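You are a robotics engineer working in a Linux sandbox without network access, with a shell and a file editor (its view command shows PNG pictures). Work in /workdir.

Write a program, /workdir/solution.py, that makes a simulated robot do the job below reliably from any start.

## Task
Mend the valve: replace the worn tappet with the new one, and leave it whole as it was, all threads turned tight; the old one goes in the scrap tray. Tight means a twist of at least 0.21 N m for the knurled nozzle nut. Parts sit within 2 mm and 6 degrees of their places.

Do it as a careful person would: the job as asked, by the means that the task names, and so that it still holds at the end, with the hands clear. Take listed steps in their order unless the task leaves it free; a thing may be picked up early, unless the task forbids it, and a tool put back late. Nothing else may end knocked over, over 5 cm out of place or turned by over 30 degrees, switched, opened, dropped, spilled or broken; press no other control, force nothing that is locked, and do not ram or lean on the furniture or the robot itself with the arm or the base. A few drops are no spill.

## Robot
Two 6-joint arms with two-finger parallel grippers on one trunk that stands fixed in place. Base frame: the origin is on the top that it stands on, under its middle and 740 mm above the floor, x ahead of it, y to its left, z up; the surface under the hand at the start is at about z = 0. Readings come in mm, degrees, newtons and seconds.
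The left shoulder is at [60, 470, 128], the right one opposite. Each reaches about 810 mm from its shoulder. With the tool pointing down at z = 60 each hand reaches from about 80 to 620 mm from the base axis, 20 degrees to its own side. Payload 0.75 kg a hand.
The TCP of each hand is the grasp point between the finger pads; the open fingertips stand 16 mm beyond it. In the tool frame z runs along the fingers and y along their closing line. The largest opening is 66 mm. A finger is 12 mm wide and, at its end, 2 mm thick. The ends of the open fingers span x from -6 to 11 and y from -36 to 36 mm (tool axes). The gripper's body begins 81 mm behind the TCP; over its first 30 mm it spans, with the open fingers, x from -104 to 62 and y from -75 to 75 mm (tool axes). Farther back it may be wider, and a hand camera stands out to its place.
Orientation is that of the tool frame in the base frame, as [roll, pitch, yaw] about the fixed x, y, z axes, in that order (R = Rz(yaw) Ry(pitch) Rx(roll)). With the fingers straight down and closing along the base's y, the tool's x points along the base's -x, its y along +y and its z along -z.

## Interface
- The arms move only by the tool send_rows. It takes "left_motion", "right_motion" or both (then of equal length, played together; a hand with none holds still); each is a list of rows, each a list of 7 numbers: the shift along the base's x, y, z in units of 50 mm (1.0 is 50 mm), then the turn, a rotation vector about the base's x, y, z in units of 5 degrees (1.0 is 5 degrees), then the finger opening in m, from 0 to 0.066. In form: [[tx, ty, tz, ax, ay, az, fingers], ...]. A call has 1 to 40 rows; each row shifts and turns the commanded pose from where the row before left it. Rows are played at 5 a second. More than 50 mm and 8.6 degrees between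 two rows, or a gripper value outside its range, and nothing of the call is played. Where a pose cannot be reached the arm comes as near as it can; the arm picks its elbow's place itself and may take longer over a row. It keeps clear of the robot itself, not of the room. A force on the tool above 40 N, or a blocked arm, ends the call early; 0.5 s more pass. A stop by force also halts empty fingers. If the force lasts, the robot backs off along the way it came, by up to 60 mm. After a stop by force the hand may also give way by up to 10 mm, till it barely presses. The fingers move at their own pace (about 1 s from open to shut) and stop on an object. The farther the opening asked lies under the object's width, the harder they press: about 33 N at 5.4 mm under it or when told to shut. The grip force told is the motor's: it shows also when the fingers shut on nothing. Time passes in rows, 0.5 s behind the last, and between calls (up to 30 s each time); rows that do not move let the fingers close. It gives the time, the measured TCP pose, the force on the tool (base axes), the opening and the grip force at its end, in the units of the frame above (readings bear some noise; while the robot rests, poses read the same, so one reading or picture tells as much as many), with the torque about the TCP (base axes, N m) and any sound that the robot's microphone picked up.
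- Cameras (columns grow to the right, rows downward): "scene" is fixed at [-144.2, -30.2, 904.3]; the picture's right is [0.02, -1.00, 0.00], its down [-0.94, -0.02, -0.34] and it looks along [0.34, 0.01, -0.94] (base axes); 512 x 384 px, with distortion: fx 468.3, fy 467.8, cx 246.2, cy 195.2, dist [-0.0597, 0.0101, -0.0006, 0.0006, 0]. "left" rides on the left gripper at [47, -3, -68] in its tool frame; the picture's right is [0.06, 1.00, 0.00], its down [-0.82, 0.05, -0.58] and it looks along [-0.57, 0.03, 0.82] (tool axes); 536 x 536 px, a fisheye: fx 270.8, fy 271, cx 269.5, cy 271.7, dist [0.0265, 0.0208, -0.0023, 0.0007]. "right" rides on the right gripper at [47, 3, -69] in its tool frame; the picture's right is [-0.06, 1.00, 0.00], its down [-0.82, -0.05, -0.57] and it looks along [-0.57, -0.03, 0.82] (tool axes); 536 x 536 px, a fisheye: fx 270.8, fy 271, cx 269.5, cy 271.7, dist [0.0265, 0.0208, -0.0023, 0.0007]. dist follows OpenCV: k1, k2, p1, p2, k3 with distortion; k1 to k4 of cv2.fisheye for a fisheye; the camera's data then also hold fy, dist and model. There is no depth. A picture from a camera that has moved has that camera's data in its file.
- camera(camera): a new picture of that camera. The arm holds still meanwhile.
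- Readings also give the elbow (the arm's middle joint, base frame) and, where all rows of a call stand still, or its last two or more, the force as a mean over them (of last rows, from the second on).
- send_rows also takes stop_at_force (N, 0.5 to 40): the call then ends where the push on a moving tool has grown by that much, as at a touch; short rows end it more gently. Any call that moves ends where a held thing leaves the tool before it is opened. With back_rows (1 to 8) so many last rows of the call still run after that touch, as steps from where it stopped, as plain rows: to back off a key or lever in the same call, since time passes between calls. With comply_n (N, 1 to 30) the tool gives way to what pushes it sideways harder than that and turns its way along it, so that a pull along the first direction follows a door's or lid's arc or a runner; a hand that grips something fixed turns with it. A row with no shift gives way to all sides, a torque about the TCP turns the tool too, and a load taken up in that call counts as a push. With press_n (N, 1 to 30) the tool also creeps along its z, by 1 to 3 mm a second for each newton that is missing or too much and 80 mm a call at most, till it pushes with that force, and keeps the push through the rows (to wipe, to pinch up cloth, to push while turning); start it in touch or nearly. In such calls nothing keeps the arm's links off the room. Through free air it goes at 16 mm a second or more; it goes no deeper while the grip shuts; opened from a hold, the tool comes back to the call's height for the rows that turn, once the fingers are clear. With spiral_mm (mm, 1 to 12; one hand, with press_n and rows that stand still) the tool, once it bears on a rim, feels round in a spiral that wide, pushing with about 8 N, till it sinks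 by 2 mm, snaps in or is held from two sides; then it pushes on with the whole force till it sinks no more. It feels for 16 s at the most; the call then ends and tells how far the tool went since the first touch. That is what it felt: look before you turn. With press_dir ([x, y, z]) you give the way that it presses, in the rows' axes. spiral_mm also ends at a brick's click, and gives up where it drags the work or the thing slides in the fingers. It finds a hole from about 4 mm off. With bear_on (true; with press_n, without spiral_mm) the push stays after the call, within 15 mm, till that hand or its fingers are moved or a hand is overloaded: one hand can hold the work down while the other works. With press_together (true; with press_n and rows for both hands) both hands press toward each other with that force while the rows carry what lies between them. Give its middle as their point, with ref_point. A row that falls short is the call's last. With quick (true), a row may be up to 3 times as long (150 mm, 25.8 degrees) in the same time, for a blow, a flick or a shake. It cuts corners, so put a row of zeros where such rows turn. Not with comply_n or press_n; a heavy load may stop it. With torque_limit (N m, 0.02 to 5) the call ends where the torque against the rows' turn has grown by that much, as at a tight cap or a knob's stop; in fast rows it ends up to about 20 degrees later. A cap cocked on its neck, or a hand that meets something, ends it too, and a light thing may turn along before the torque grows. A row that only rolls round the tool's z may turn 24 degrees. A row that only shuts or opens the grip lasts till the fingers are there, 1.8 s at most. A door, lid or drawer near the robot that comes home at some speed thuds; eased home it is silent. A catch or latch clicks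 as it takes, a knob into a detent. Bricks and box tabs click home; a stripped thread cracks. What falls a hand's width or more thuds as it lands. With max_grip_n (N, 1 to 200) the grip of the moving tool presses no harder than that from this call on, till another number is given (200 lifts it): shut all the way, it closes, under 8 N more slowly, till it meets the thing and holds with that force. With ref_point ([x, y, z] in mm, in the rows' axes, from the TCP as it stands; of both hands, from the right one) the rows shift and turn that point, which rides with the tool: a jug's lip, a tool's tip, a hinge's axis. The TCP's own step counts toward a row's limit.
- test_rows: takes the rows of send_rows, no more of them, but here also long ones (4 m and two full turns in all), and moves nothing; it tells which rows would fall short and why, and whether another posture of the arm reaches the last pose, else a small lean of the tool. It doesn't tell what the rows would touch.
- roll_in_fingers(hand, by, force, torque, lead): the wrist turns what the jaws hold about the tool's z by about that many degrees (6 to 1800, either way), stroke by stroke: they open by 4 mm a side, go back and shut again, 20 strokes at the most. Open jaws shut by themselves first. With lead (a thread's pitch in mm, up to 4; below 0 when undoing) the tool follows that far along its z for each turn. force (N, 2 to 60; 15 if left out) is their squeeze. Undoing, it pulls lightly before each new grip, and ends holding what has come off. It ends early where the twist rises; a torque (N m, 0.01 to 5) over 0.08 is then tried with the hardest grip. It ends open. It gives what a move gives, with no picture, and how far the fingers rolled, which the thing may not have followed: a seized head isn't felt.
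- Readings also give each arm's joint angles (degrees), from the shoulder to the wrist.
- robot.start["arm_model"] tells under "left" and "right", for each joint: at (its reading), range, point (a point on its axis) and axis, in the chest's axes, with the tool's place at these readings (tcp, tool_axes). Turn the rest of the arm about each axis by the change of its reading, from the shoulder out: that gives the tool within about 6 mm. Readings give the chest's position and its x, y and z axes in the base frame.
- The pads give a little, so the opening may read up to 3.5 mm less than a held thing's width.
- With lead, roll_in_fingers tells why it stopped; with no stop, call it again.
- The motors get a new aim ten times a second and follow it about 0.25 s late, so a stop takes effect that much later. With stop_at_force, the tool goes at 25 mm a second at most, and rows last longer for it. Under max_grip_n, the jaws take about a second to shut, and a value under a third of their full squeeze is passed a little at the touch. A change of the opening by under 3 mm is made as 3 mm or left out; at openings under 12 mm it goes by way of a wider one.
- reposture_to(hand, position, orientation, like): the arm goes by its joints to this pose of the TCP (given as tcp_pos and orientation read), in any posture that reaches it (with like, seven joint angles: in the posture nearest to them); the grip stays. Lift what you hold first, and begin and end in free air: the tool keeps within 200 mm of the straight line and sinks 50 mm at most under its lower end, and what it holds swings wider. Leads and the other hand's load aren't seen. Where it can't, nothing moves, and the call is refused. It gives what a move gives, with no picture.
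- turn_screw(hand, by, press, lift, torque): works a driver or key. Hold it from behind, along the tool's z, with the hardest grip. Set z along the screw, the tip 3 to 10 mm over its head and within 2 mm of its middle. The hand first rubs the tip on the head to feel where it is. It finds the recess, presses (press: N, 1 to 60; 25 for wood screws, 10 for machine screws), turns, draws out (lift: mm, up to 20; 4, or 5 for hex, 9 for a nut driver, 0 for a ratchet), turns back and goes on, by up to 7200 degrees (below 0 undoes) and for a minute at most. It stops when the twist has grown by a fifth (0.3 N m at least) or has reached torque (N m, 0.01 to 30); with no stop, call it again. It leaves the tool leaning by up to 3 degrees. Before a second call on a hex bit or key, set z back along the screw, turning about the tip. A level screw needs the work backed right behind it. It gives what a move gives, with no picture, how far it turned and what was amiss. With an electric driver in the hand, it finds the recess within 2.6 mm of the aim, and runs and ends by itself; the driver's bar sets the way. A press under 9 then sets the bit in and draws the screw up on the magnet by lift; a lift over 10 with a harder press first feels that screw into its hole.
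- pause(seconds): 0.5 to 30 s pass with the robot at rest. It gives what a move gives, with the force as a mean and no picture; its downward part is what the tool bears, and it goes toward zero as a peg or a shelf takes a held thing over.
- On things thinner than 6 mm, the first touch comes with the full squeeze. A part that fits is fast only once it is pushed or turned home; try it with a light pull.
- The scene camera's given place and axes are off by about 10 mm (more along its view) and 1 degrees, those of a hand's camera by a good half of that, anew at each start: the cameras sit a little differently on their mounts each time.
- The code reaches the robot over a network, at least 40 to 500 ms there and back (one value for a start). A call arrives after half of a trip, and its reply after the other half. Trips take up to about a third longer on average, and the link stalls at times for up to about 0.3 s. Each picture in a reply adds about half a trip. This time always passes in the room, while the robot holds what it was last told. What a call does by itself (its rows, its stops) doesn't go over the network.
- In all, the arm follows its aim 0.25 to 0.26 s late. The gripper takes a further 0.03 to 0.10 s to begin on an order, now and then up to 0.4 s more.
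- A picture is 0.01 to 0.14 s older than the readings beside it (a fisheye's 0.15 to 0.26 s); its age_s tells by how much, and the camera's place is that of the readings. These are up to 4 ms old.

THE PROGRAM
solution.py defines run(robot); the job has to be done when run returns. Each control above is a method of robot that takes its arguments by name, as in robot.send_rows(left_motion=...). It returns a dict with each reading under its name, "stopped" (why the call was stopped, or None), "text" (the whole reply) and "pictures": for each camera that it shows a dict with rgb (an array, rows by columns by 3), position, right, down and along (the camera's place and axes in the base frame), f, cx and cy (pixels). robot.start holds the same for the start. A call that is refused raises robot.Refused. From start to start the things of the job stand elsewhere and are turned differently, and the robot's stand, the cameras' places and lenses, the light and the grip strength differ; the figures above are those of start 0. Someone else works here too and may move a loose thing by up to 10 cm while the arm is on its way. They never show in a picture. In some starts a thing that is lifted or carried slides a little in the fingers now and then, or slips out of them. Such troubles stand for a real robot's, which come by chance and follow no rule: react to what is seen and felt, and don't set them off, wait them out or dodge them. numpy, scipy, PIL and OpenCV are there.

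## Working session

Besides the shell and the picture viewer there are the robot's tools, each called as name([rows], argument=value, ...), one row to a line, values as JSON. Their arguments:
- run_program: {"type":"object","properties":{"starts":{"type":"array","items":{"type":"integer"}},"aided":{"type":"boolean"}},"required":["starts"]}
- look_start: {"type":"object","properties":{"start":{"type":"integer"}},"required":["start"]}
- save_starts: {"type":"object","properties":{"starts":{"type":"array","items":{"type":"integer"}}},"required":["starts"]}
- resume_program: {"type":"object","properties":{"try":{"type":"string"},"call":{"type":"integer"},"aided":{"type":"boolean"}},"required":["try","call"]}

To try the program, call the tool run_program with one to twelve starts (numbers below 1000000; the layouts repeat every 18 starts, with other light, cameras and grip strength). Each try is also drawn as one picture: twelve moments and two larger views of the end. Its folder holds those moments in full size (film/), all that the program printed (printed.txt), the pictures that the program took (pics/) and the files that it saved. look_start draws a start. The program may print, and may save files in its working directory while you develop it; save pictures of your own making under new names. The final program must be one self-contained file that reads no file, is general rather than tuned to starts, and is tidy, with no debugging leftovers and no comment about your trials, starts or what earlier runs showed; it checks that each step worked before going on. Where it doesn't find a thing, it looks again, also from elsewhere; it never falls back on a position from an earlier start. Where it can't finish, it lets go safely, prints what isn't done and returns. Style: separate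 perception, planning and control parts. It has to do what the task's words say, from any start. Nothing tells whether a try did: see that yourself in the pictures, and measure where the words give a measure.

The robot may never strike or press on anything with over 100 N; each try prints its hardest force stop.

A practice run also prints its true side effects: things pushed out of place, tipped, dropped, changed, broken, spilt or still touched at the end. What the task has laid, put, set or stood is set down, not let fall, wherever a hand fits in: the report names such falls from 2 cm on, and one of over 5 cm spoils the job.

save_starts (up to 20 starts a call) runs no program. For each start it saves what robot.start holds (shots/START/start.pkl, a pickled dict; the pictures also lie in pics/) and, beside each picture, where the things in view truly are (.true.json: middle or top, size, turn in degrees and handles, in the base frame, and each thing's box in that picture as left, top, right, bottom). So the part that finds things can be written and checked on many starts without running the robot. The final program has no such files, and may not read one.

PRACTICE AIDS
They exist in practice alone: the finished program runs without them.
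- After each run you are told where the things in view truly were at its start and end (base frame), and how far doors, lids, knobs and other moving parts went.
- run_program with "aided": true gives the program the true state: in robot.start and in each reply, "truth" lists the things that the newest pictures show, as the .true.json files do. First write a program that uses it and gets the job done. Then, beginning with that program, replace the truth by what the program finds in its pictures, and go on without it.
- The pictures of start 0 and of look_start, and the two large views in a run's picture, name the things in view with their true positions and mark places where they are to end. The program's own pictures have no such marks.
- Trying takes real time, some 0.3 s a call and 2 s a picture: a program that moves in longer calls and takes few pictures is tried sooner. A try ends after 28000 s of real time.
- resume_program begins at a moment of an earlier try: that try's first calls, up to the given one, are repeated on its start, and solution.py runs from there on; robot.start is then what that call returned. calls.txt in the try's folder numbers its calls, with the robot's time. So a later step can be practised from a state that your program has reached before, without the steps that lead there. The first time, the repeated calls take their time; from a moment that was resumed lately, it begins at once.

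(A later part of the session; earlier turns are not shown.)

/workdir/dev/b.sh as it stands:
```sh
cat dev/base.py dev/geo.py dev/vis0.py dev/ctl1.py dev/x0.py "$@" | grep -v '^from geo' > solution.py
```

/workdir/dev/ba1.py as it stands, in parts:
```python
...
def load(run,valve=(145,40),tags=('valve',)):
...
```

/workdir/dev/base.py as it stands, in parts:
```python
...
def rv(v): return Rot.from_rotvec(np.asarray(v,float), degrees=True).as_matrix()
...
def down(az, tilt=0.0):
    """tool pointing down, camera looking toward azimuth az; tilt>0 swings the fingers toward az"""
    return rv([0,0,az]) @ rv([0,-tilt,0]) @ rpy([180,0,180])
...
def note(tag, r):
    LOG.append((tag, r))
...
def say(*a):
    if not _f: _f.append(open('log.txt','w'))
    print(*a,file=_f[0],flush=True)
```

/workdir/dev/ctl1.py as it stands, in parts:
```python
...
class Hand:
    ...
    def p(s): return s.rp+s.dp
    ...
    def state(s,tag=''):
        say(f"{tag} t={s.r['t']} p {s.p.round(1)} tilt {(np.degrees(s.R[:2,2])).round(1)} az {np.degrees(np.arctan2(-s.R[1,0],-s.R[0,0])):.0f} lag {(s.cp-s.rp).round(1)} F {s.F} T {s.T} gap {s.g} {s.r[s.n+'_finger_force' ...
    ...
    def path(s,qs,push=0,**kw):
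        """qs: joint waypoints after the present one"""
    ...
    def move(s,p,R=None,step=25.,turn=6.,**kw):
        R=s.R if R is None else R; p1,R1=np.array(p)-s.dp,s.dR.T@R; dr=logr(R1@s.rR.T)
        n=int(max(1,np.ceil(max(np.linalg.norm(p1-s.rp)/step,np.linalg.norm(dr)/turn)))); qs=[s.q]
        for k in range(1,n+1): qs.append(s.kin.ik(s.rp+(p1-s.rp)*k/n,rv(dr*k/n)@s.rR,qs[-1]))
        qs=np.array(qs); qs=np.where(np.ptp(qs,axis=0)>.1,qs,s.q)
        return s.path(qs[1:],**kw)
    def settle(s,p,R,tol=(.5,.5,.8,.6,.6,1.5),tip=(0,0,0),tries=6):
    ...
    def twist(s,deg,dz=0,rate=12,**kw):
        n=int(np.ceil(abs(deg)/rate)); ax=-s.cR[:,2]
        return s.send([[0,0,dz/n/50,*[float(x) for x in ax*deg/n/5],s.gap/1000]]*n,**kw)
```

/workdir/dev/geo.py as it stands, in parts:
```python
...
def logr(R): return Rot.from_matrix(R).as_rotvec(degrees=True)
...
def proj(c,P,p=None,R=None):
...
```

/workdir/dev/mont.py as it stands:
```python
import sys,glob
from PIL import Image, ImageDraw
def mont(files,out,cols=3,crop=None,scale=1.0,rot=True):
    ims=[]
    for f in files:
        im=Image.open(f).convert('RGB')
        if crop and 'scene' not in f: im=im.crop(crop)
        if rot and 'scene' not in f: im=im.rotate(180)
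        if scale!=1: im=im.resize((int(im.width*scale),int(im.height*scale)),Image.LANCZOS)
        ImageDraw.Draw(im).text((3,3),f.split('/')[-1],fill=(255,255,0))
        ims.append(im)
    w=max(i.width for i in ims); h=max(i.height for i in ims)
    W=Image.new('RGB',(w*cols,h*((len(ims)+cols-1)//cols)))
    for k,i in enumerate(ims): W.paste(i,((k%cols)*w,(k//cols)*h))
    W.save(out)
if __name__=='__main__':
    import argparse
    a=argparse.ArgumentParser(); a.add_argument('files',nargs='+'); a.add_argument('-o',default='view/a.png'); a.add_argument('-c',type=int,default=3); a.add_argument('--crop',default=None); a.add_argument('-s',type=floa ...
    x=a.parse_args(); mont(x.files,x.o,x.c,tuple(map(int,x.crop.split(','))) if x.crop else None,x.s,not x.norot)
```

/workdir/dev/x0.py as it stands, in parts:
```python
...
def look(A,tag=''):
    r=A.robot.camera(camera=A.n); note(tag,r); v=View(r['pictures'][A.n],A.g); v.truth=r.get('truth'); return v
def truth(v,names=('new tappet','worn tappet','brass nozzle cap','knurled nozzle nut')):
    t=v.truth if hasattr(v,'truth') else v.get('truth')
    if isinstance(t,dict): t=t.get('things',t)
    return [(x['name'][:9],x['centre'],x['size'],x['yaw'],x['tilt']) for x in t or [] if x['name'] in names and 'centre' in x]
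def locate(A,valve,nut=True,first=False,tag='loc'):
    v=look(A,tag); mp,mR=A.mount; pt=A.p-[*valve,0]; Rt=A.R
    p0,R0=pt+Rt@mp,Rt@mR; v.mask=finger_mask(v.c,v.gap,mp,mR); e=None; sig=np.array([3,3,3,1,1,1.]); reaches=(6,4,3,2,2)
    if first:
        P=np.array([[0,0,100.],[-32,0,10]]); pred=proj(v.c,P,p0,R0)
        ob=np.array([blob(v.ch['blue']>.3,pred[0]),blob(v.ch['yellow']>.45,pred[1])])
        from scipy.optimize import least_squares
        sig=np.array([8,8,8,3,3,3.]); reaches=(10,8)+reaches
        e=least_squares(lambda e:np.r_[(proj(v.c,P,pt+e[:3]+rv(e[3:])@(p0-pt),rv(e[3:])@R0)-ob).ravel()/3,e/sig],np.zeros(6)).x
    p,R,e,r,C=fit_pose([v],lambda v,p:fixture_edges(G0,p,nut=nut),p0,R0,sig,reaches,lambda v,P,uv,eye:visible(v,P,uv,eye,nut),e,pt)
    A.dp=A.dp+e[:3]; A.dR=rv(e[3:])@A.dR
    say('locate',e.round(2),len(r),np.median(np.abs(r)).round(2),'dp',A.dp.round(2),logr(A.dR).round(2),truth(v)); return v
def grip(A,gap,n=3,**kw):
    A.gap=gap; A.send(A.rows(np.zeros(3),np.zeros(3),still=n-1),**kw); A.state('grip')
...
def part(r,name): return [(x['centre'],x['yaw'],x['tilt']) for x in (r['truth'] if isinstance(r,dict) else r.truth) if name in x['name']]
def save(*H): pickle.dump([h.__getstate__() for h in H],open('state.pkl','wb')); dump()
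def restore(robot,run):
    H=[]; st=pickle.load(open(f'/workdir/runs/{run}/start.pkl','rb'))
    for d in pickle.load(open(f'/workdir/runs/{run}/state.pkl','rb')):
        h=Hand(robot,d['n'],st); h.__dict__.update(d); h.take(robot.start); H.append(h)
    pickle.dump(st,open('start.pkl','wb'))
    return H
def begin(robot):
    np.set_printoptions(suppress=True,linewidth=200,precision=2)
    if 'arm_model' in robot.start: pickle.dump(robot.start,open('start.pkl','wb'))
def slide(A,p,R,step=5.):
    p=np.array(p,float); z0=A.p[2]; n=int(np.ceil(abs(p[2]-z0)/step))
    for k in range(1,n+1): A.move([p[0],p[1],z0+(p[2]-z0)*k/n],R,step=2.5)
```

```bash
cd /workdir; cut -c1-150 runs/013_start0/log.txt | grep -v '^grip' | tail -n 44; tail -n 2 runs/013_start0/calls.txt
```

```text
turned t=44.2 p [145.   40.4 108.7] tilt [-0.6  0. ] az 80 lag [-0.6 -3.1  4. ] F [-0.7  5.5  0.5] T [-0.2   0.   -0.05] gap 30.9 33.0 
[([145.0, 40.0, 99.0], -119.0, 0)]
at nut t=49.6 p [144.3  40.2 109. ] tilt [-0.8 -0.1] az -85 lag [ 0.5 -3.5  4.2] F [-1.8  5.5 -0.1] T [-0.14 -0.11  0.  ] gap 43.2 0.1 
turned t=54.5 p [145.1  40.6 109. ] tilt [-0.7  0.2] az 79 lag [-0.3 -3.9  4.9] F [-0.6  6.3 -0.3] T [-0.23 -0.07 -0.02] gap 31.6 32.9 
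[([145.0, 40.0, 100.0], 45.0, 0)]
at nut t=57.9 p [144.7  39.6 109.3] tilt [-0.8  0. ] az -85 lag [ 0.1 -2.9  4.6] F [0.  1.1 1.2] T [0.13 0.07 0.05] gap 42.8 0.0 
turned t=62.9 p [145.2  40.6 109.5] tilt [-0.8  0.3] az 79 lag [-0.4 -3.9  5.1] F [-0.7  6.2  2. ] T [-0.15 -0.05 -0.08] gap 30.9 33.3 
[([145.0, 40.0, 101.0], -149.0, 0)]
at nut t=66.9 p [145.   39.7 109.8] tilt [-0.8  0.1] az -85 lag [-0.2 -3.   4.8] F [-0.7  1.3 -0.4] T [-0.05 -0.07 -0.02] gap 42.8 0.1 
turned t=71.7 p [145.4  40.9 110.1] tilt [-0.8  0.5] az 79 lag [-0.6 -4.2  5.2] F [-1.   5.6 -3. ] T [-0.3  -0.11 -0.04] gap 31.6 32.5 
[([145.0, 40.0, 101.0], 15.0, 0)]
at nut t=78.0 p [145.3  40.4 110.8] tilt [-0.4  0.5] az -85 lag [ 1.  -3.6  3.1] F [-0.2  5.   0. ] T [-0.09  0.06  0.04] gap 42.8 0.0 
turned t=83.0 p [144.9  39.9 111.7] tilt [-0.3  0.7] az 80 lag [ 1.4 -3.1  2.9] F [-0.4  4.8 -2.7] T [-0.16  0.31 -0.04] gap 30.9 33.0 
[([145.0, 40.0, 102.0], -179.0, 0)]
at nut t=89.4 p [145.4  40.2 112.6] tilt [-0.5  0.8] az -85 lag [ 0.7 -3.9  8.5] F [-0.5  2.  -3.4] T [-0.1   0.08  0.  ] gap 43.2 0.1 
turned t=94.2 p [145.4  40.6 113.4] tilt [-0.6  1. ] az 80 lag [ 0.7 -4.3  8.4] F [-1.3  2.1 -0.3] T [-0.1   0.23 -0.03] gap 31.6 32.6 
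[([145.0, 40.0, 103.0], -15.0, 0)]
at nut t=101.5 p [145.1  40.3 113.4] tilt [-0.8  0.7] az -85 lag [ 1.1 -2.5  8.1] F [ 0.3 -0.8 -1.6] T [-0.17  0.07  0.02] gap 42.8 0.1 
turned t=106.4 p [145.   39.4 114.5] tilt [-0.4  0.6] az 80 lag [ 1.2 -1.6  7.7] F [ 0.  -0.6 -6.5] T [-0.1   0.   -0.09] gap 30.9 33.4 
[([145.0, 40.0, 103.0], 151.0, 0)]
pull t=107.8 p [144.9  39.6 114.8] tilt [-0.1  0.9] az 80 lag [ 0.  -0.9 22.8] F [  1.5 -12.  -15.1] T [-0.29  0.09 -0.08] gap 30.9 33.1 
[([145.0, 40.0, 103.0], 152.0, 0)] [([145.0, 40.0, 109.0], -90.0, 0)]
at nut t=115.9 p [144.8  40.8 115.3] tilt [-0.   0.4] az -85 lag [ 0.3 -2.4 -0.2] F [0.3 3.2 0.1] T [-0.1  -0.11 -0.03] gap 42.8 0.1 
turned t=121.0 p [144.6  39.2 116.2] tilt [-0.1  0.6] az 80 lag [ 0.5 -0.8 -0.4] F [-0.5  2.8 -1.1] T [-0.27 -0.02 -0.04] gap 32.0 32.5 
[([145.0, 40.0, 104.0], -43.0, 0)]
pull t=122.4 p [144.3  41.2 125.8] tilt [0.  0.4] az 80 lag [ 0.4 -2.1 11.6] F [ 0.9 -4.4 -3.4] T [-0.16  0.04  0.01] gap 32.0 33.4 
[([144.0, 43.0, 114.0], -43.0, 1)] [([145.0, 42.0, 109.0], -90.0, 2)]
lift t=123.3 p [145.2  38.9 133.4] tilt [-0.1 -0.3] az 80 lag [ 0.9 -3.8 12.2] F [ 0.2 -2.5 -3.9] T [ 0.1  -0.05  0.  ] gap 32.0 32.8 
[([145.0, 40.0, 122.0], -43.0, 1)] [([145.0, 40.0, 109.0], -91.0, 0)]
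lift t=124.3 p [145.3  42.3 134.1] tilt [-0.   0.6] az 80 lag [0.8 0.2 5.8] F [-0.2 -5.1  0.2] T [-0.28  0.06  0.02] gap 32.0 32.5 
[([145.0, 43.0, 122.0], -43.0, 0)] [([145.0, 41.0, 109.0], -91.0, 1)]
lift t=125.5 p [146.1  39.5 141.7] tilt [0.2 0.1] az 80 lag [ 0.4 -2.9 12.8] F [ 0.6 -0.9 -4. ] T [-0.13 -0.03 -0.02] gap 32.0 33.3 
[([146.0, 41.0, 130.0], -43.0, 1)] [([145.0, 41.0, 109.0], -91.0, 0)]
lift t=126.4 p [145.4  41.7 144.3] tilt [0.  0.4] az 80 lag [-1.1  0.1  8.6] F [ 1.3 -6.9 -1.5] T [-0.13 -0.1  -0.02] gap 32.0 33.1 
[([145.0, 43.0, 133.0], -43.0, 1)] [([145.0, 41.0, 109.0], -91.0, 0)]
lift t=127.6 p [145.1  41.1 150.4] tilt [-0.   0.5] az 80 lag [-0.3 -2.9  7.5] F [-0.6  2.5 -3.4] T [-0.11 -0.1   0.06] gap 32.0 33.5 
[([145.0, 42.0, 139.0], -43.0, 0)] [([145.0, 41.0, 109.0], -91.0, 0)]
lift t=128.5 p [145.2  40.  156.2] tilt [-0.   0.2] az 80 lag [ 0.2 -2.4 11.8] F [ 0.5 -2.9 -2.2] T [0.09 0.05 0.01] gap 32.0 32.9 
[([145.0, 41.0, 144.0], -43.0, 1)] [([145.0, 41.0, 109.0], -91.0, 0)]
lift t=129.4 p [145.3  43.  158.2] tilt [-0.   0.7] az 80 lag [-0.4 -2.  10.9] F [ 0.2 -1.5 -3.6] T [-0.16  0.05  0.01] gap 32.0 33.0 
[([145.0, 44.0, 146.0], -43.0, 0)] [([145.0, 41.0, 109.0], -91.0, 0)]
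lift t=130.8 p [145.   41.9 166.1] tilt [-0.   0.7] az 80 lag [-0.3 -2.4  5.1] F [-0.9  4.8 -3.7] T [-0.09 -0.08  0.01] gap 32.0 32.7 
[([145.0, 43.0, 154.0], -43.0, 0)] [([145.0, 41.0, 109.0], -91.0, 0)]
[('new tappe', [193.0, 190.0, 24.0], [15.0, 15.0, 48.0], 178.0, 0), ('brass noz', [145.0, 41.0, 109.0], [21.0, 21.0, 30.0], -91.0, 0), ('knurled n', [
87 130.8 s send_rows
88 131.0 s camera
```

```bash
cd /workdir; cat > dev/e12.py <<'E'
def run(robot):
    begin(robot); L,=restore(robot,'013_start0'); V=np.array([145.,40]); R=down(80)
    try:
        P=np.array([60,130.])
        L.move([*P,170],down(0)); L.move([*P,45],down(0)); L.state('over'); say(part(L.r,'nut')); look(L,'nut held')
        L.free=False; L.move([*P,15],step=3,stop_at_force=6); L.state('down'); say(part(L.r,'nut'))
        grip(L,50); L.free=True; L.move([*P,70],down(0)); v=look(L,'nut parked'); say(truth(v))
        L.move([*P,170],down(0)); L.move([*V,160],down(0)); locate(L,V,nut=False)
        L.settle([*V,140],down(0)); locate(L,V,nut=False)
        L.settle([*V,116],down(0)); locate(L,V,nut=False)
        L.move([*V,150]); 
        L.move([*(V+[-0,25]),118],down(-90,35)); look(L,'side')
        L.move([*V,150],down(0))
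    finally: save(L)
E
sh dev/b.sh dev/e12.py
```

```text
(no output)
```

resume_program(try="013_start0", call=88, aided=true)

```text
start 0: the program ran to its end; ended at 162 s after 22 calls; force stops 0; side effects: none; picture: runs/014_start0/film.png
truly, at the start (base frame, mm): new tappet middle [193.0, 190.0, 24.0], turned 178.0 degrees; brass nozzle cap middle [145.0, 40.0, 109.0], turned -90.0 degrees; knurled nozzle nut middle [145.0, 40.0, 98.0], turned -90.0 degrees; scrap tray top [135.0, -210.0, 4.0], turned -90.0 degrees; leaflet middle [368.0, -22.0, 133.0], turned -87.0 degrees; tappet block middle [135.0, 240.0, 17.0], turned -90.0 degrees; scrap tray middle [135.0, -210.0, 11.0], turned -90.0 degrees; seal kit carton middle [395.0, 500.0, 43.0], turned -94.0 degrees
truly, at the end (base frame, mm): new tappet middle [193.0, 190.0, 24.0], turned 178.0 degrees; brass nozzle cap middle [145.0, 41.0, 109.0], turned -91.0 degrees; knurled nozzle nut middle [63.0, 140.0, 14.0], turned -122.0 degrees; scrap tray top [135.0, -210.0, 4.0], turned -90.0 degrees; leaflet middle [368.0, -22.0, 133.0], turned -87.0 degrees; tappet block middle [135.0, 240.0, 17.0], turned -90.0 degrees; scrap tray middle [135.0, -210.0, 11.0], turned -90.0 degrees
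```

```bash
cd /workdir; ls runs; cut -c1-170 runs/014_start0/log.txt; tail -n 2 runs/014_start0/calls.txt; ls runs/014_start0/pics | grep png
```

```text
002_start1
003_start0
004_start0
004_start10
004_start3
005_start0
006_start0
006_start3
007_start0
008_start0
009_start0
010_start0
011_start0
011_start11
011_start4
012_start0
012_start4
013_start0
014_start0
over t=136.6 p [ 60.3 136.2  45.9] tilt [0.2 1.3] az 0 lag [ 0.4 -1.6 -5.4] F [ 0.  -1.1  2.5] T [0.12 0.04 0.06] gap 32.0 33.8 
[([62.0, 137.0, 34.0], -122.0, 2)]
STOPPED stopped in row 9 (left hand): the force on the tool changed by as much as was asked; the commanded pose now lies on the row's line, as far along as the tool got
down t=139.5 p [ 61.1 138.8  26.9] tilt [0.4 2.5] az 0 lag [0. 0. 0.] F [ 0.2  0.8 -0.4] T [-0.14  0.08  0.03] gap 32.0 33.4 {'stopped': "stopped in row 9 (left hand): th
[([63.0, 139.0, 15.0], -122.0, 3)]
grip t=141.1 p [ 61.3 139.3  26.7] tilt [0.4 2.7] az 0 lag [-0.2 -0.5  0.2] F [-0.8 -0.6 -0.8] T [-0.13  0.02  0.  ] gap 49.6 0.1 
[('new tappe', [193.0, 190.0, 24.0], [15.0, 15.0, 48.0], 178.0, 0), ('brass noz', [145.0, 41.0, 109.0], [21.0, 21.0, 30.0], -91.0, 0), ('knurled n', [63.0, 140.0, 14.0], 
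locate [-0.02  0.1  -0.35 -0.14  0.09 -0.34] 113 0.18 dp [0.42 5.5  1.58] [0.23 3.21 1.72] [('new tappe', [193.0, 190.0, 24.0], [15.0, 15.0, 48.0], 178.0, 0), ('brass noz
locate [-0.07  0.26  0.17  0.01 -0.06  0.13] 107 0.2 dp [0.35 5.77 1.75] [0.23 3.15 1.85] [('new tappe', [193.0, 190.0, 24.0], [15.0, 15.0, 48.0], 178.0, 0), ('brass noz'
locate [ 0.33 -0.53 -0.29 -0.03  0.23  0.17] 95 0.23 dp [0.68 5.23 1.46] [0.2  3.39 2.02] [('new tappe', [193.0, 190.0, 24.0], [15.0, 15.0, 48.0], 178.0, 0), ('brass noz'
109 158.3 s camera
110 162.3 s send_rows
109_left.png
113_left.png
118_left.png
121_left.png
125_left.png
130_left.png
133_left.png
```

```bash
cd /workdir; P=runs/014_start0/pics; python3 dev/mont.py $P/113_left.png $P/118_left.png $P/121_left.png $P/125_left.png $P/130_left.png $P/133_left.png --crop 170,130,370,350 -s 2.4 -c 3
```

```text
(no output)
```

View /workdir/view/a.png

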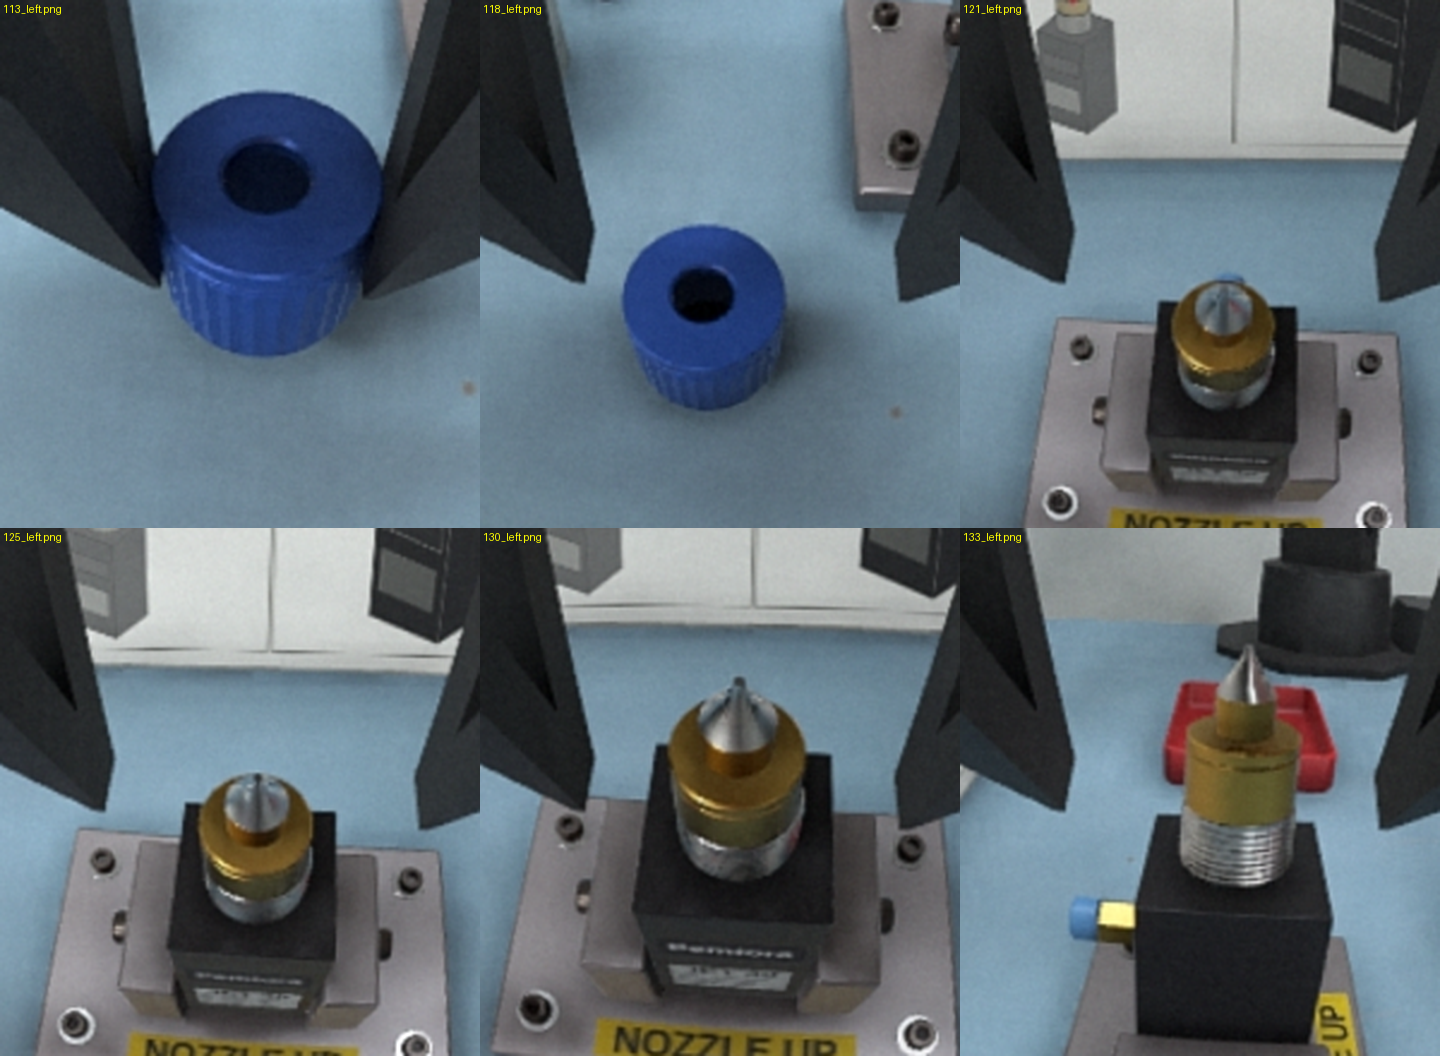

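```bash
cd /workdir; python3 - <<'E'
s=open('dev/x0.py').read()
s=s.replace("    say('locate',e.round(2),len(r),np.median(np.abs(r)).round(2),'dp',A.dp.round(2),logr(A.dR).round(2),truth(v)); return v",
"    note('view',dict(c=v.c,p=p+[*valve,0],R=R,tag=tag,gap=v.gap,tp=A.p,tR=A.R,truth=v.truth))\n    say('locate',tag,e.round(2),len(r),np.median(np.abs(r)).round(2),'dp',A.dp.round(2),logr(A.dR).round(2)); return v")
s=s.replace("for k in range(1,n+1): A.move([p[0],p[1],z0+(p[2]-z0)*k/n],R,step=2.5)","for k in range(1,n+1): A.settle([p[0],p[1],z0+(p[2]-z0)*k/n],R,tol=(.4,.4,1.5,.8,.8,2),tries=1)")
open('dev/x0.py','w').write(s)
E
cat > dev/e13.py <<'E'
def run(robot):
    begin(robot); L,=restore(robot,'014_start0'); V=np.array([145.,40]); R=down(0)
    def side(z,tag):
        L.move([*V,150]); L.move([*(V+[0,25]),140],down(-90,35)); L.move([*(V+[0,22]),z],down(-90,35)); locate(L,V,nut=False,tag=tag); L.move([*(V+[0,25]),140],down(-90,35)); L.move([*V,150],R)
    def lift(z1,name):
        for z in np.arange(L.p[2]+5,z1,5): slide(L,[*V,z],R); say(L.p,part(L.r,name))
    try:
        side(118,'cap side')
        grip(L,35); L.settle([*V,135],R); locate(L,V,nut=False,tag='cap top'); slide(L,[*V,113],R); L.settle([*V,113],R); L.state('at cap')
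        L.free=False; grip(L,0); lift(150,'cap'); L.free=True; locate(L,V,nut=False,tag='cap held')
        P=np.array([60,200.]); L.move([*P,160]); L.move([*P,35],R); L.free=False; L.move([*P,5],step=3,stop_at_force=6); L.state('down'); say(part(L.r,'cap'))
        grip(L,40); L.free=True; L.move([*L.p[:2],60],R); look(L,'cap parked'); L.move([*P,160]); L.move([*V,160],R); grip(L,66)
        side(112,'old side')
        grip(L,30); L.settle([*V,135],R); locate(L,V,nut=False,tag='old top'); slide(L,[*V,113],R); L.settle([*V,113],R); locate(L,V,nut=False,tag='old near')
        L.free=False; grip(L,0); lift(155,'worn'); L.free=True; locate(L,V,nut=False,tag='old held')
        L.move([*V,175],R); locate(L,V,nut=False,tag='old held high')
        L.move([*(V+[15,0]),160],R); locate(L,V,nut=False,tag='bore')
    finally: save(L)
E
sh dev/b.sh dev/e13.py
cat > dev/ov.py <<'E'
import sys,pickle,numpy as np,cv2; sys.path.insert(0,'/workdir/dev')
from geo import *
def views(run): return {d['tag']:d for t,d in pickle.load(open(f'/workdir/runs/{run}/log.pkl','rb')) if t=='view'}
def tile(d,centre,rings=(),half=55,S=5,axis=None):
    c=d['c']; uv=proj(c,np.array(centre,float),d['p'],d['R']); x0,y0=int(uv[0]-half),int(uv[1]-half)
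    M=np.array([[S,0,-x0*S+S/2-.5],[0,S,-y0*S+S/2-.5]],float)
    im=cv2.warpAffine(np.ascontiguousarray(c['rgb'][...,::-1]),M,(2*half*S,2*half*S),flags=cv2.INTER_CUBIC)
    a=np.linspace(0,2*np.pi,37)
    for cx,cy,r,z in rings:
        P=np.stack([cx+r*np.cos(a),cy+r*np.sin(a),z+0*a],-1); q=proj(c,P,d['p'],d['R'])@M[:,:2].T+M[:,2]
        for u in q: cv2.circle(im,(int(round(u[0])),int(round(u[1]))),1,(255,0,255),-1)
    im=np.ascontiguousarray(im[::-1,::-1]); cv2.putText(im,d['tag'],(3,14),0,.5,(0,255,255),1); return im
def show(T,cols=3):
    while len(T)%cols: T.append(T[0]*0)
    cv2.imwrite('/workdir/view/a.png',np.vstack([np.hstack(T[i:i+cols]) for i in range(0,len(T),cols)]))
E
```

```text
(no output)
```

resume_program(try="014_start0", call=110, aided=true)

```text
start 0: the program ran to its end; ended at 261 s after 86 calls; force stops 0; side effects: tappet worn is still touched; picture: runs/015_start0/film.png
truly, at the start (base frame, mm): new tappet middle [193.0, 190.0, 24.0], turned 178.0 degrees; brass nozzle cap middle [145.0, 40.0, 109.0], turned -90.0 degrees; knurled nozzle nut middle [145.0, 40.0, 98.0], turned -90.0 degrees; scrap tray top [135.0, -210.0, 4.0], turned -90.0 degrees; leaflet middle [368.0, -22.0, 133.0], turned -87.0 degrees; tappet block middle [135.0, 240.0, 17.0], turned -90.0 degrees; scrap tray middle [135.0, -210.0, 11.0], turned -90.0 degrees; seal kit carton middle [395.0, 500.0, 43.0], turned -94.0 degrees
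truly, at the end (base frame, mm): new tappet middle [193.0, 190.0, 24.0], turned 178.0 degrees; brass nozzle cap middle [62.0, 205.0, 15.0], turned -91.0 degrees; knurled nozzle nut middle [63.0, 140.0, 14.0], turned -122.0 degrees; worn tappet middle [159.0, 41.0, 136.0], turned -86.0 degrees; scrap tray top [135.0, -210.0, 4.0], turned -90.0 degrees; leaflet middle [368.0, -22.0, 133.0], turned -87.0 degrees; tappet block middle [135.0, 240.0, 17.0], turned -90.0 degrees; scrap tray middle [135.0, -210.0, 11.0], turned -90.0 degrees
```

```bash
cd /workdir; cut -c1-130 runs/015_start0/log.txt; tail -n 1 runs/015_start0/calls.txt; python3 - <<'E'
import sys; sys.path.insert(0,'dev')
from ov import *
V=views('015_start0')
show([tile(V[k],c,half=h,S=480//(2*h)) for k,c,h in [('old side',[145,40,98],48),('old top',[145,40,100],40),('old near',[145,40,100],48),('old held',[145,40,125],80),('old held high',[145,40,130],80),('bore',[145,40,110],60)]])
E
```

```text
locate cap side [ 2.7  -1.13 -0.42  0.77  0.2   0.41] 98 0.39 dp [3.38 4.11 1.03] [0.96 3.57 2.46]
grip t=175.4 p [144.3  41.7 147. ] tilt [-0.3  0.6] az 0 lag [ 1.1 -2.3  3.3] F [-0.9  5.4 -0.9] T [-0.16 -0.08  0.  ] gap 34.7 0.
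locate cap top [-2.24  1.38  0.51 -0.71 -0.04 -0.46] 100 0.16 dp [1.15 5.49 1.55] [0.27 3.54 1.98]
at cap t=190.1 p [144.8  39.8 112.5] tilt [-0.1  0.8] az 0 lag [ 1.1 -0.8  5.3] F [ 1.4 -4.4  1.1] T [0.12 0.06 0.02] gap 34.7 0.1
grip t=191.8 p [145.3  39.3 112.5] tilt [-0.   0.6] az 1 lag [ 0.6 -0.3  5.3] F [ 0.3 -5.5  1.8] T [0.11 0.1  0.05] gap 20.1 32.7 
[144.35  40.99 117.35] [([144.0, 41.0, 114.0], -92.0, 0)]
[144.45  39.89 122.55] [([145.0, 40.0, 119.0], -92.0, 0)]
[144.55  39.99 127.95] [([145.0, 40.0, 125.0], -93.0, 1)]
[145.15  41.69 132.15] [([145.0, 42.0, 129.0], -92.0, 0)]
[144.45  40.89 137.35] [([144.0, 41.0, 134.0], -93.0, 1)]
[144.95  41.69 141.05] [([145.0, 42.0, 137.0], -92.0, 0)]
[144.95  40.49 147.15] [([145.0, 40.0, 144.0], -93.0, 1)]
locate cap held [-0.08 -0.02  0.11 -0.04 -0.08 -0.15] 103 0.2 dp [1.07 5.47 1.66] [0.23 3.46 1.82]
STOPPED stopped in row 8 (left hand): the force on the tool changed by as much as was asked; the commanded pose now lies on the ro
down t=208.9 p [ 61.  205.1  19.3] tilt [0.  0.2] az 0 lag [0. 0. 0.] F [-0.5 -0.5 -0.4] T [-0.2   0.02  0.02] gap 20.1 32.8 {'sto
[([62.0, 205.0, 15.0], -91.0, 0)]
grip t=210.6 p [ 61.1 205.5  19.3] tilt [0.  0.3] az 0 lag [-0.1 -0.4  0. ] F [-0.2 -2.4 -0.8] T [-0.08  0.01  0.02] gap 40.1 0.2 
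grip t=217.6 p [145.1  39.9 157.8] tilt [-0.3  0.7] az -0 lag [ 0.5 -1.7  3.6] F [-1.6  7.1 -1.2] T [-0.13 -0.1   0.01] gap 66.0 0
locate old side [ 2.96 -0.35  0.11  0.79  0.37  1.02] 103 0.48 dp [4.03 5.12 1.77] [0.99 3.83 2.87]
grip t=230.9 p [144.8  39.6 148.7] tilt [-0.   0.6] az 0 lag [ 0.8 -1.9  3.2] F [-0.9  5.5 -1.2] T [-0.06 -0.07 -0.05] gap 29.9 0.
locate old top [-2.7   0.36 -0.53 -0.75 -0.34 -0.88] 102 0.17 dp [1.33 5.49 1.23] [0.26 3.5  1.97]
locate old near [-0.28 -0.17  0.23  0.04  0.06  0.14] 85 0.22 dp [1.05 5.31 1.47] [0.3  3.56 2.11]
grip t=246.7 p [144.7  40.1 113. ] tilt [0.3 0.5] az 0 lag [-0.  -2.3  6.1] F [0.6 1.4 0.3] T [0.04 0.03 0.05] gap 13.3 32.8 
[144.65  40.51 117.77] [([145.0, 41.0, 95.0], -87.0, 1)]
[144.85  40.61 122.97] [([145.0, 40.0, 100.0], -87.0, 1)]
[145.25  40.41 129.87] [([145.0, 41.0, 107.0], -87.0, 1)]
[144.65  40.51 132.27] [([145.0, 40.0, 110.0], -87.0, 1)]
[145.15  40.41 137.17] [([145.0, 40.0, 114.0], -87.0, 1)]
[144.65  40.21 143.57] [([144.0, 41.0, 121.0], -87.0, 0)]
[144.45  40.51 146.37] [([144.0, 41.0, 123.0], -87.0, 0)]
[145.45  40.81 154.27] [([145.0, 41.0, 131.0], -87.0, 0)]
locate old held [-0.21 -0.   -0.37 -0.02 -0.22 -0.3 ] 112 0.16 dp [0.84 5.31 1.09] [0.28 3.34 1.82]
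locate old held high [-0.04  0.31  0.24 -0.02 -0.01 -0.23] 119 0.18 dp [0.8  5.63 1.33] [0.26 3.33 1.59]
locate bore [-0.58 -0.03  0.12 -0.12 -0.21  0.23] 120 0.19 dp [0.23 5.6  1.45] [0.13 3.13 1.81]
196 260.7 s camera
```

View /workdir/view/a.png

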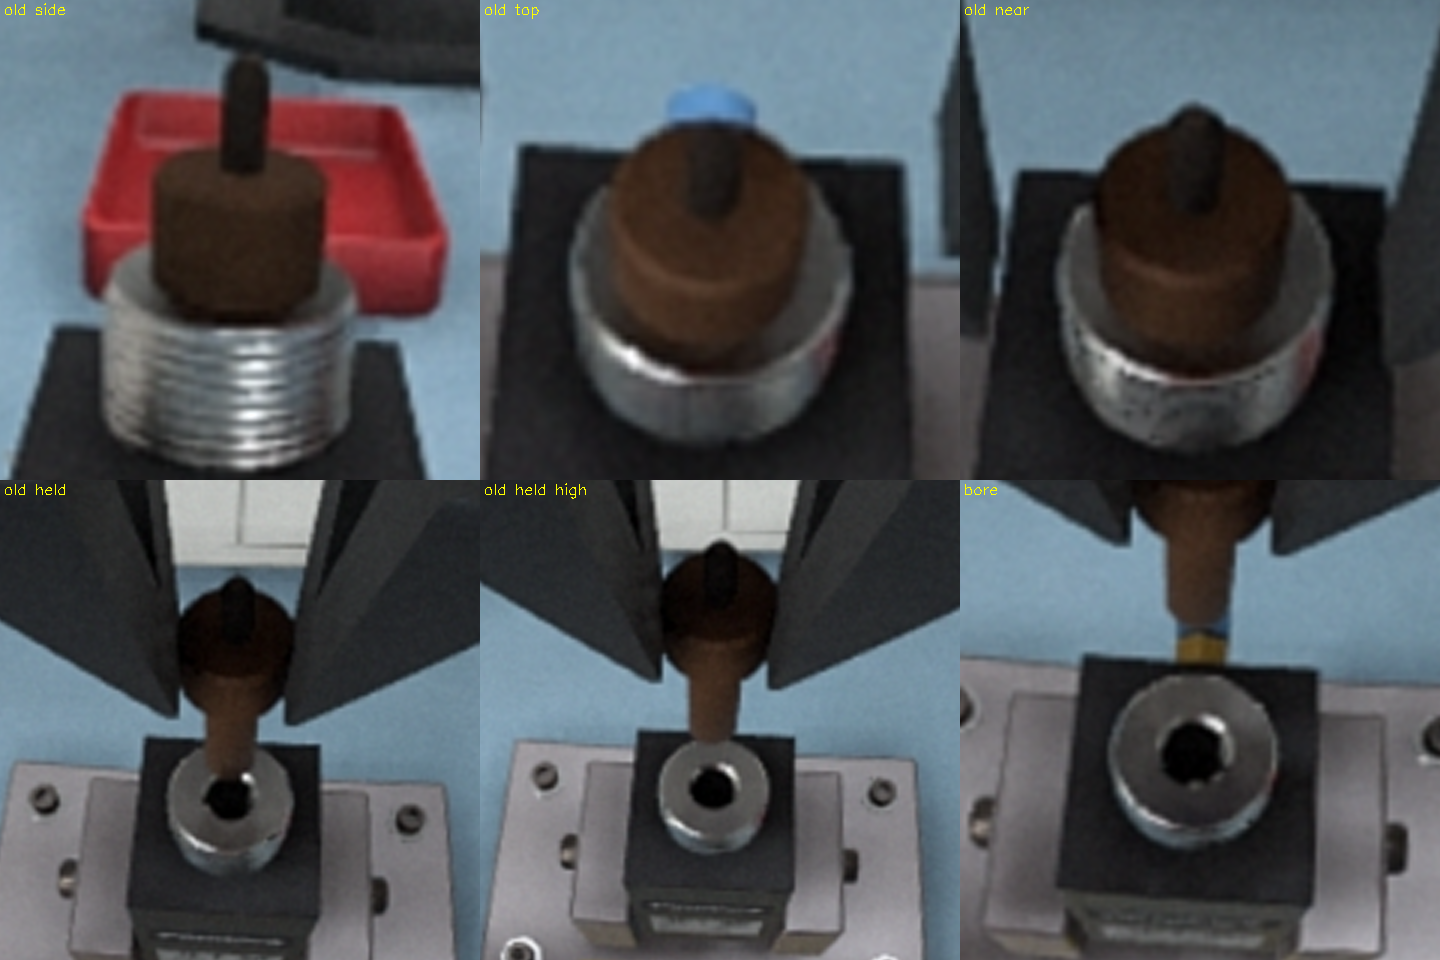

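```bash
cd /workdir; cat > dev/e14.py <<'E'
def run(robot):
    begin(robot); L,=restore(robot,'015_start0'); V=np.array([145.,40]); R=down(0)
    L.dp=np.array([1.0,5.4,1.4]); L.dR=rv([.28,3.45,1.9])
    try:
        for off in ([0,0],[1.5,0],[0,1.5],[-2.5,0],[0,-2.5],[3.5,0]):
            P=V+off; L.free=True
            L.settle([*P,146],R,tol=(.4,.4,1.5,.7,.7,2),tip=(0,0,0)); say('off',off,L.p,part(L.r,'worn'))
            L.free=False
            for z in (141,136,128,120,112,106):
                L.settle([*P,z],R,tol=(.5,.5,1.5,.8,.8,2),tries=1); say('  ',z,L.p,L.F,part(L.r,'worn'))
                if L.p[2]>z+4: break
            slide(L,[*V,146],R,step=8)
    finally: save(L)
E
sh dev/b.sh dev/e14.py
```

```text
(no output)
```

resume_program(try="015_start0", call=196, aided=true)

```text
start 0: the program ran to its end; ended at 328 s after 71 calls; force stops 0; side effects: tappet worn is still touched; picture: runs/016_start0/film.png
truly, at the start (base frame, mm): new tappet middle [193.0, 190.0, 24.0], turned 178.0 degrees; brass nozzle cap middle [145.0, 40.0, 109.0], turned -90.0 degrees; knurled nozzle nut middle [145.0, 40.0, 98.0], turned -90.0 degrees; scrap tray top [135.0, -210.0, 4.0], turned -90.0 degrees; leaflet middle [368.0, -22.0, 133.0], turned -87.0 degrees; tappet block middle [135.0, 240.0, 17.0], turned -90.0 degrees; scrap tray middle [135.0, -210.0, 11.0], turned -90.0 degrees; seal kit carton middle [395.0, 500.0, 43.0], turned -94.0 degrees
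truly, at the end (base frame, mm): new tappet middle [193.0, 190.0, 24.0], turned 178.0 degrees; brass nozzle cap middle [62.0, 205.0, 15.0], turned -91.0 degrees; knurled nozzle nut middle [63.0, 140.0, 14.0], turned -122.0 degrees; worn tappet middle [145.0, 41.0, 124.0], turned -85.0 degrees; scrap tray top [135.0, -210.0, 4.0], turned -90.0 degrees; leaflet middle [368.0, -22.0, 133.0], turned -87.0 degrees; tappet block middle [135.0, 240.0, 17.0], turned -90.0 degrees; scrap tray middle [135.0, -210.0, 11.0], turned -90.0 degrees
```

```bash
cd /workdir; cut -c1-130 runs/016_start0/log.txt; tail -n 1 runs/016_start0/calls.txt
```

```text
off [0, 0] [145.   40.8 146.3] [([145.0, 41.0, 124.0], -86.0, 1)]
   141 [145.2  40.6 140.8] [-1.4  4.5 -0.8] [([145.0, 41.0, 118.0], -86.0, 1)]
   136 [145.4  40.  135.4] [ 0.8 -5.7  1.5] [([145.0, 40.0, 113.0], -86.0, 1)]
   128 [145.1  40.3 129.7] [-0.1 -4.3  1.8] [([145.0, 40.0, 107.0], -86.0, 1)]
   120 [145.   40.7 120.4] [ 1.8 -5.9  2. ] [([145.0, 41.0, 98.0], -86.0, 0)]
   112 [145.2  40.4 112.8] [0.3 1.6 3.6] [([145.0, 40.0, 90.0], -86.0, 1)]
   106 [145.   40.4 112.8] [ 0.6 -1.4 13.4] [([145.0, 40.0, 90.0], -86.0, 0)]
off [1.5, 0] [146.4  40.4 145.1] [([146.0, 41.0, 122.0], -86.0, 1)]
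   141 [146.2  40.4 140.4] [-1.2  5.3  0.2] [([146.0, 41.0, 118.0], -86.0, 1)]
   136 [145.1  39.5 134.7] [-1.7  5.  -0.9] [([145.0, 40.0, 112.0], -86.0, 1)]
   128 [144.9  40.2 127.7] [  1.4 -10.1  -1. ] [([145.0, 40.0, 105.0], -86.0, 0)]
   120 [144.9  40.4 121.1] [ 0.4 -7.7  0. ] [([145.0, 40.0, 98.0], -86.0, 0)]
   112 [145.2  40.3 112.7] [-0.6  1.3  1.7] [([145.0, 40.0, 90.0], -86.0, 1)]
   106 [145.1  39.9 112.7] [-0.6 -1.6 13. ] [([145.0, 40.0, 90.0], -86.0, 0)]
off [0, 1.5] [145.3  42.  146.5] [([145.0, 43.0, 124.0], -85.0, 2)]
   141 [145.   42.6 141.2] [ 1.4 -9.5 -0.1] [([145.0, 43.0, 119.0], -85.0, 1)]
   136 [145.   42.5 140.8] [ 0.5 -5.1  6.4] [([145.0, 43.0, 118.0], -85.0, 1)]
off [-2.5, 0] [142.7  40.8 145.9] [([142.0, 41.0, 123.0], -86.0, 2)]
   141 [142.5  41.  142.4] [ 0.  -4.3  0.8] [([141.0, 41.0, 120.0], -86.0, 2)]
   136 [142.2  41.2 140.6] [ 0.2 -4.3  8.1] [([141.0, 41.0, 118.0], -85.0, 2)]
off [0, -2.5] [145.2  37.9 146. ] [([145.0, 38.0, 124.0], -86.0, 1)]
   141 [144.9  37.7 141.4] [-0.7  2.9  0.3] [([145.0, 38.0, 119.0], -85.0, 1)]
   136 [145.2  39.3 137.3] [-1.3 -1.6  1.7] [([145.0, 40.0, 115.0], -85.0, 1)]
   128 [145.   39.9 128.2] [ 1.4 -3.9  1.9] [([145.0, 40.0, 106.0], -85.0, 0)]
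   120 [145.   39.5 119.2] [-0.8  1.2  1.8] [([145.0, 40.0, 97.0], -85.0, 1)]
   112 [145.   39.5 113.3] [ 1.8 -1.8  2.1] [([145.0, 40.0, 91.0], -85.0, 1)]
   106 [144.9  39.4 112.6] [-1.6 12.1 12.3] [([145.0, 40.0, 90.0], -85.0, 1)]
off [3.5, 0] [149.3  40.8 145.6] [([150.0, 41.0, 123.0], -85.0, 1)]
   141 [148.1  40.5 140.7] [-0.5  7.1  1.4] [([148.0, 41.0, 118.0], -85.0, 1)]
   136 [147.9  40.4 140.7] [ 0.  -1.6 13.8] [([148.0, 41.0, 118.0], -85.0, 1)]
267 328.3 s send_rows
```

```bash
cd /workdir; cat > dev/e15.py <<'E'
def run(robot):
    begin(robot); L,=restore(robot,'016_start0'); V=np.array([145.,40]); R=down(0); T=(.4,.4,1.5,.7,.7,2)
    def lower(P,zs,name,R=R):
        L.free=False
        for z in zs:
            L.settle([*P,z],R,tol=(.5,.5,1.5,.8,.8,2),tries=1); say('  ',z,L.p,L.F,part(L.r,name))
            if L.p[2]>z+4: break
        L.free=True
    try:
        L.settle([*V,146],R,tol=T); lower(V,(141,136,128,120,112),'worn'); grip(L,35); L.move([*V,160],R,step=10)
        P=np.array([61.1,205.3]); L.move([*P,160]); L.move([*P,50]); L.settle([*P,50],R); slide(L,[*P,19],R,step=15); L.settle([*P,19],R); grip(L,0)
        L.move([*P,160],R); L.move([*V,150],R); 
        for off in ([0,0],[1.5,0],[0,-2.5],[-3.5,0]):
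            P=V+off; L.settle([*P,137],R,tol=T); say('off',off,L.p,part(L.r,'cap')); lower(P,(131,125,120,116,112,108),'cap'); slide(L,[*V,137],R,step=8)
        L.settle([*V,137],R,tol=T); lower(V,(131,125,120,116,112),'cap'); grip(L,46); L.move([*V,160],R,step=10)
        P=np.array([62.5,139.5]); L.move([*P,160]); L.move([*P,55]); L.settle([*P,55],R); slide(L,[*P,25],R,step=15); L.settle([*P,25],R); grip(L,0); say(L.p,part(L.r,'nut'))
        R=down(80); L.move([*P,165]); L.move([*V,160],R); L.settle([*V,153],R,tol=T); say(L.p,part(L.r,'nut')); locate(L,V,nut=False,tag='nut held')
    finally: save(L)
E
sh dev/b.sh dev/e15.py
```

```text
(no output)
```

resume_program(try="016_start0", call=267, aided=true)

```text
start 0: the program ran to its end; ended at 457 s after 121 calls; force stops 0; side effects: valve nut is still touched; picture: runs/017_start0/film.png
truly, at the start (base frame, mm): new tappet middle [193.0, 190.0, 24.0], turned 178.0 degrees; brass nozzle cap middle [145.0, 40.0, 109.0], turned -90.0 degrees; knurled nozzle nut middle [145.0, 40.0, 98.0], turned -90.0 degrees; scrap tray top [135.0, -210.0, 4.0], turned -90.0 degrees; leaflet middle [368.0, -22.0, 133.0], turned -87.0 degrees; tappet block middle [135.0, 240.0, 17.0], turned -90.0 degrees; scrap tray middle [135.0, -210.0, 11.0], turned -90.0 degrees; seal kit carton middle [395.0, 500.0, 43.0], turned -94.0 degrees
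truly, at the end (base frame, mm): new tappet middle [193.0, 190.0, 24.0], turned 178.0 degrees; brass nozzle cap middle [144.0, 41.0, 109.0], turned -96.0 degrees; knurled nozzle nut middle [144.0, 40.0, 143.0], turned -43.0 degrees; scrap tray top [135.0, -210.0, 4.0], turned -90.0 degrees; leaflet middle [368.0, -22.0, 133.0], turned -87.0 degrees; tappet block middle [135.0, 240.0, 17.0], turned -90.0 degrees; scrap tray middle [135.0, -210.0, 11.0], turned -90.0 degrees
```

```bash
cd /workdir; cut -c1-110 runs/017_start0/log.txt | tail -n +7; tail -n 1 runs/017_start0/calls.txt
```

```text
grip t=362.4 p [ 61.4 206.3  18.7] tilt [-0.2  0. ] az -0 lag [-0.2 -1.8  0.9] F [-0.5 -2.6 -0.2] T [0.1  0.06
off [0, 0] [144.6  40.9 137.8] [([144.0, 41.0, 135.0], -93.0, 1)]
   131 [146.2  40.4 130.2] [-0.6  2.7  0.2] [([146.0, 41.0, 127.0], -92.0, 1)]
   125 [144.9  42.2 123. ] [ 1.4 -9.3  0.9] [([145.0, 42.0, 120.0], -92.0, 1)]
   120 [144.5  41.5 122.2] [-0.3  4.8  6.3] [([144.0, 42.0, 119.0], -92.0, 1)]
   116 [144.8  40.8 114.5] [-1.   2.2  1.8] [([144.0, 41.0, 112.0], -93.0, 1)]
   112 [144.7  41.  111.9] [  1.3 -11.2   0.6] [([145.0, 41.0, 109.0], -93.0, 1)]
   108 [144.8  40.9 111.7] [-0.2  2.8 10.1] [([145.0, 41.0, 109.0], -93.0, 0)]
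off [1.5, 0] [147.   41.4 136.3] [([147.0, 41.0, 133.0], -94.0, 0)]
   131 [146.8  41.2 130.3] [-0.3  1.1  1.7] [([146.0, 41.0, 128.0], -93.0, 1)]
   125 [146.3  43.  123.5] [-0.2 -1.7  1.6] [([146.0, 43.0, 121.0], -93.0, 1)]
   120 [146.6  41.7 122. ] [-0.4  3.6  8.7] [([146.0, 42.0, 119.0], -94.0, 1)]
   116 [146.7  41.2 121.7] [ 0.1 -2.3 13.8] [([147.0, 41.0, 119.0], -94.0, 2)]
off [0, -2.5] [145.2  37.3 137.2] [([145.0, 37.0, 135.0], -94.0, 2)]
   131 [144.2  41.4 127.9] [ 0.9 -3.2  1.3] [([144.0, 42.0, 125.0], -94.0, 2)]
   125 [144.8  39.  124.4] [0.7 0.3 0.9] [([145.0, 39.0, 122.0], -94.0, 2)]
   120 [145.3  39.1 118.4] [-1.3  3.   0.8] [([145.0, 39.0, 116.0], -94.0, 2)]
   116 [145.4  38.7 116.9] [ 0.4 -0.3  3. ] [([145.0, 39.0, 115.0], -94.0, 2)]
   112 [145.1  40.3 111.8] [-0.1 -3.5  9. ] [([145.0, 40.0, 109.0], -94.0, 2)]
   108 [144.8  39.4 111.5] [-0.9  2.5  9.1] [([145.0, 39.0, 109.0], -94.0, 0)]
off [-3.5, 0] [141.5  39.8 137.4] [([141.0, 40.0, 135.0], -94.0, 0)]
   131 [140.9  42.7 128.6] [ 1.  -4.4  0.9] [([140.0, 43.0, 126.0], -94.0, 0)]
   125 [140.9  41.8 123.7] [-0.7  1.5  2.5] [([141.0, 42.0, 121.0], -94.0, 0)]
   120 [141.3  41.3 121.7] [-0.5  2.2  6.2] [([141.0, 41.0, 119.0], -94.0, 0)]
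   116 [141.   40.4 120.7] [-0.4 -3.  12.4] [([140.0, 41.0, 119.0], -94.0, 4)]
   131 [145.   40.7 130.7] [0.3 1.7 0.2] [([144.0, 41.0, 129.0], -95.0, 6)]
   125 [145.2  40.7 124.5] [-0.5  2.4  0.5] [([144.0, 41.0, 123.0], -95.0, 6)]
   120 [144.3  41.5 120.1] [ 0.5 -5.5  5.6] [([143.0, 42.0, 118.0], -95.0, 5)]
   116 [144.5  41.2 115.6] [ 2.  -7.9  1.9] [([144.0, 41.0, 114.0], -95.0, 6)]
   112 [144.6  40.9 111.9] [0.6 0.6 2.2] [([144.0, 41.0, 110.0], -95.0, 6)]
grip t=425.7 p [144.4  42.  110.1] tilt [0.2 1. ] az 0 lag [ 1.3 -0.7  1.4] F [-0.9  3.   0.7] T [-0.12  0.04 
grip t=445.8 p [ 63.4 139.4  24.7] tilt [ 0.6 -0.4] az -0 lag [-0.4 -2.7  3.4] F [-0.4  0.3 -0.4] T [-0.05  0.
[ 63.4 139.4  24.7] [([63.0, 139.0, 14.0], -122.0, 0)]
[145.3  40.7 153. ] [([144.0, 40.0, 143.0], -43.0, 1)]
locate nut held [-0.62  0.47 -0.08 -0.08 -0.35  0.04] 105 0.17 dp [0.38 5.87 1.32] [0.19 3.1  1.94]
388 457.1 s camera
```

```bash
cd /workdir; cat > dev/e16.py <<'E'
def run(robot):
    begin(robot); L,=restore(robot,'017_start0'); V=np.array([145.,40]); R=down(80); T=(.4,.4,1.5,.7,.7,2)
    def lower(P,zs,name,R=R):
        L.free=False
        for z in zs:
            L.settle([*P,z],R,tol=(.5,.5,1.5,.8,.8,2),tries=1); say('  ',z,L.p,L.F,part(L.r,name),part(L.r,'cap'))
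            if L.p[2]>z+4: break
    try:
        lower(V+[.5,0],(145,138,132,126,121,117,113,110),'nut')
        for i in range(12):
            r=L.twist(-165,-.7,rate=8,torque_limit=.25); L.state('turned'); say(part(L.r,'nut'))
            if r['stopped']: break
            L.free=False; L.move([*V,L.p[2]+.3],L.R); grip(L,43,n=1); L.free=True
            L.twist(165,rate=22)
            L.settle([*V,114-i*.7],R,tol=(.7,.7,1,1,1,3),tries=4); grip(L,0,n=2); L.free=False
    finally: save(L)
E
sh dev/b.sh dev/e16.py
```

```text
(no output)
```

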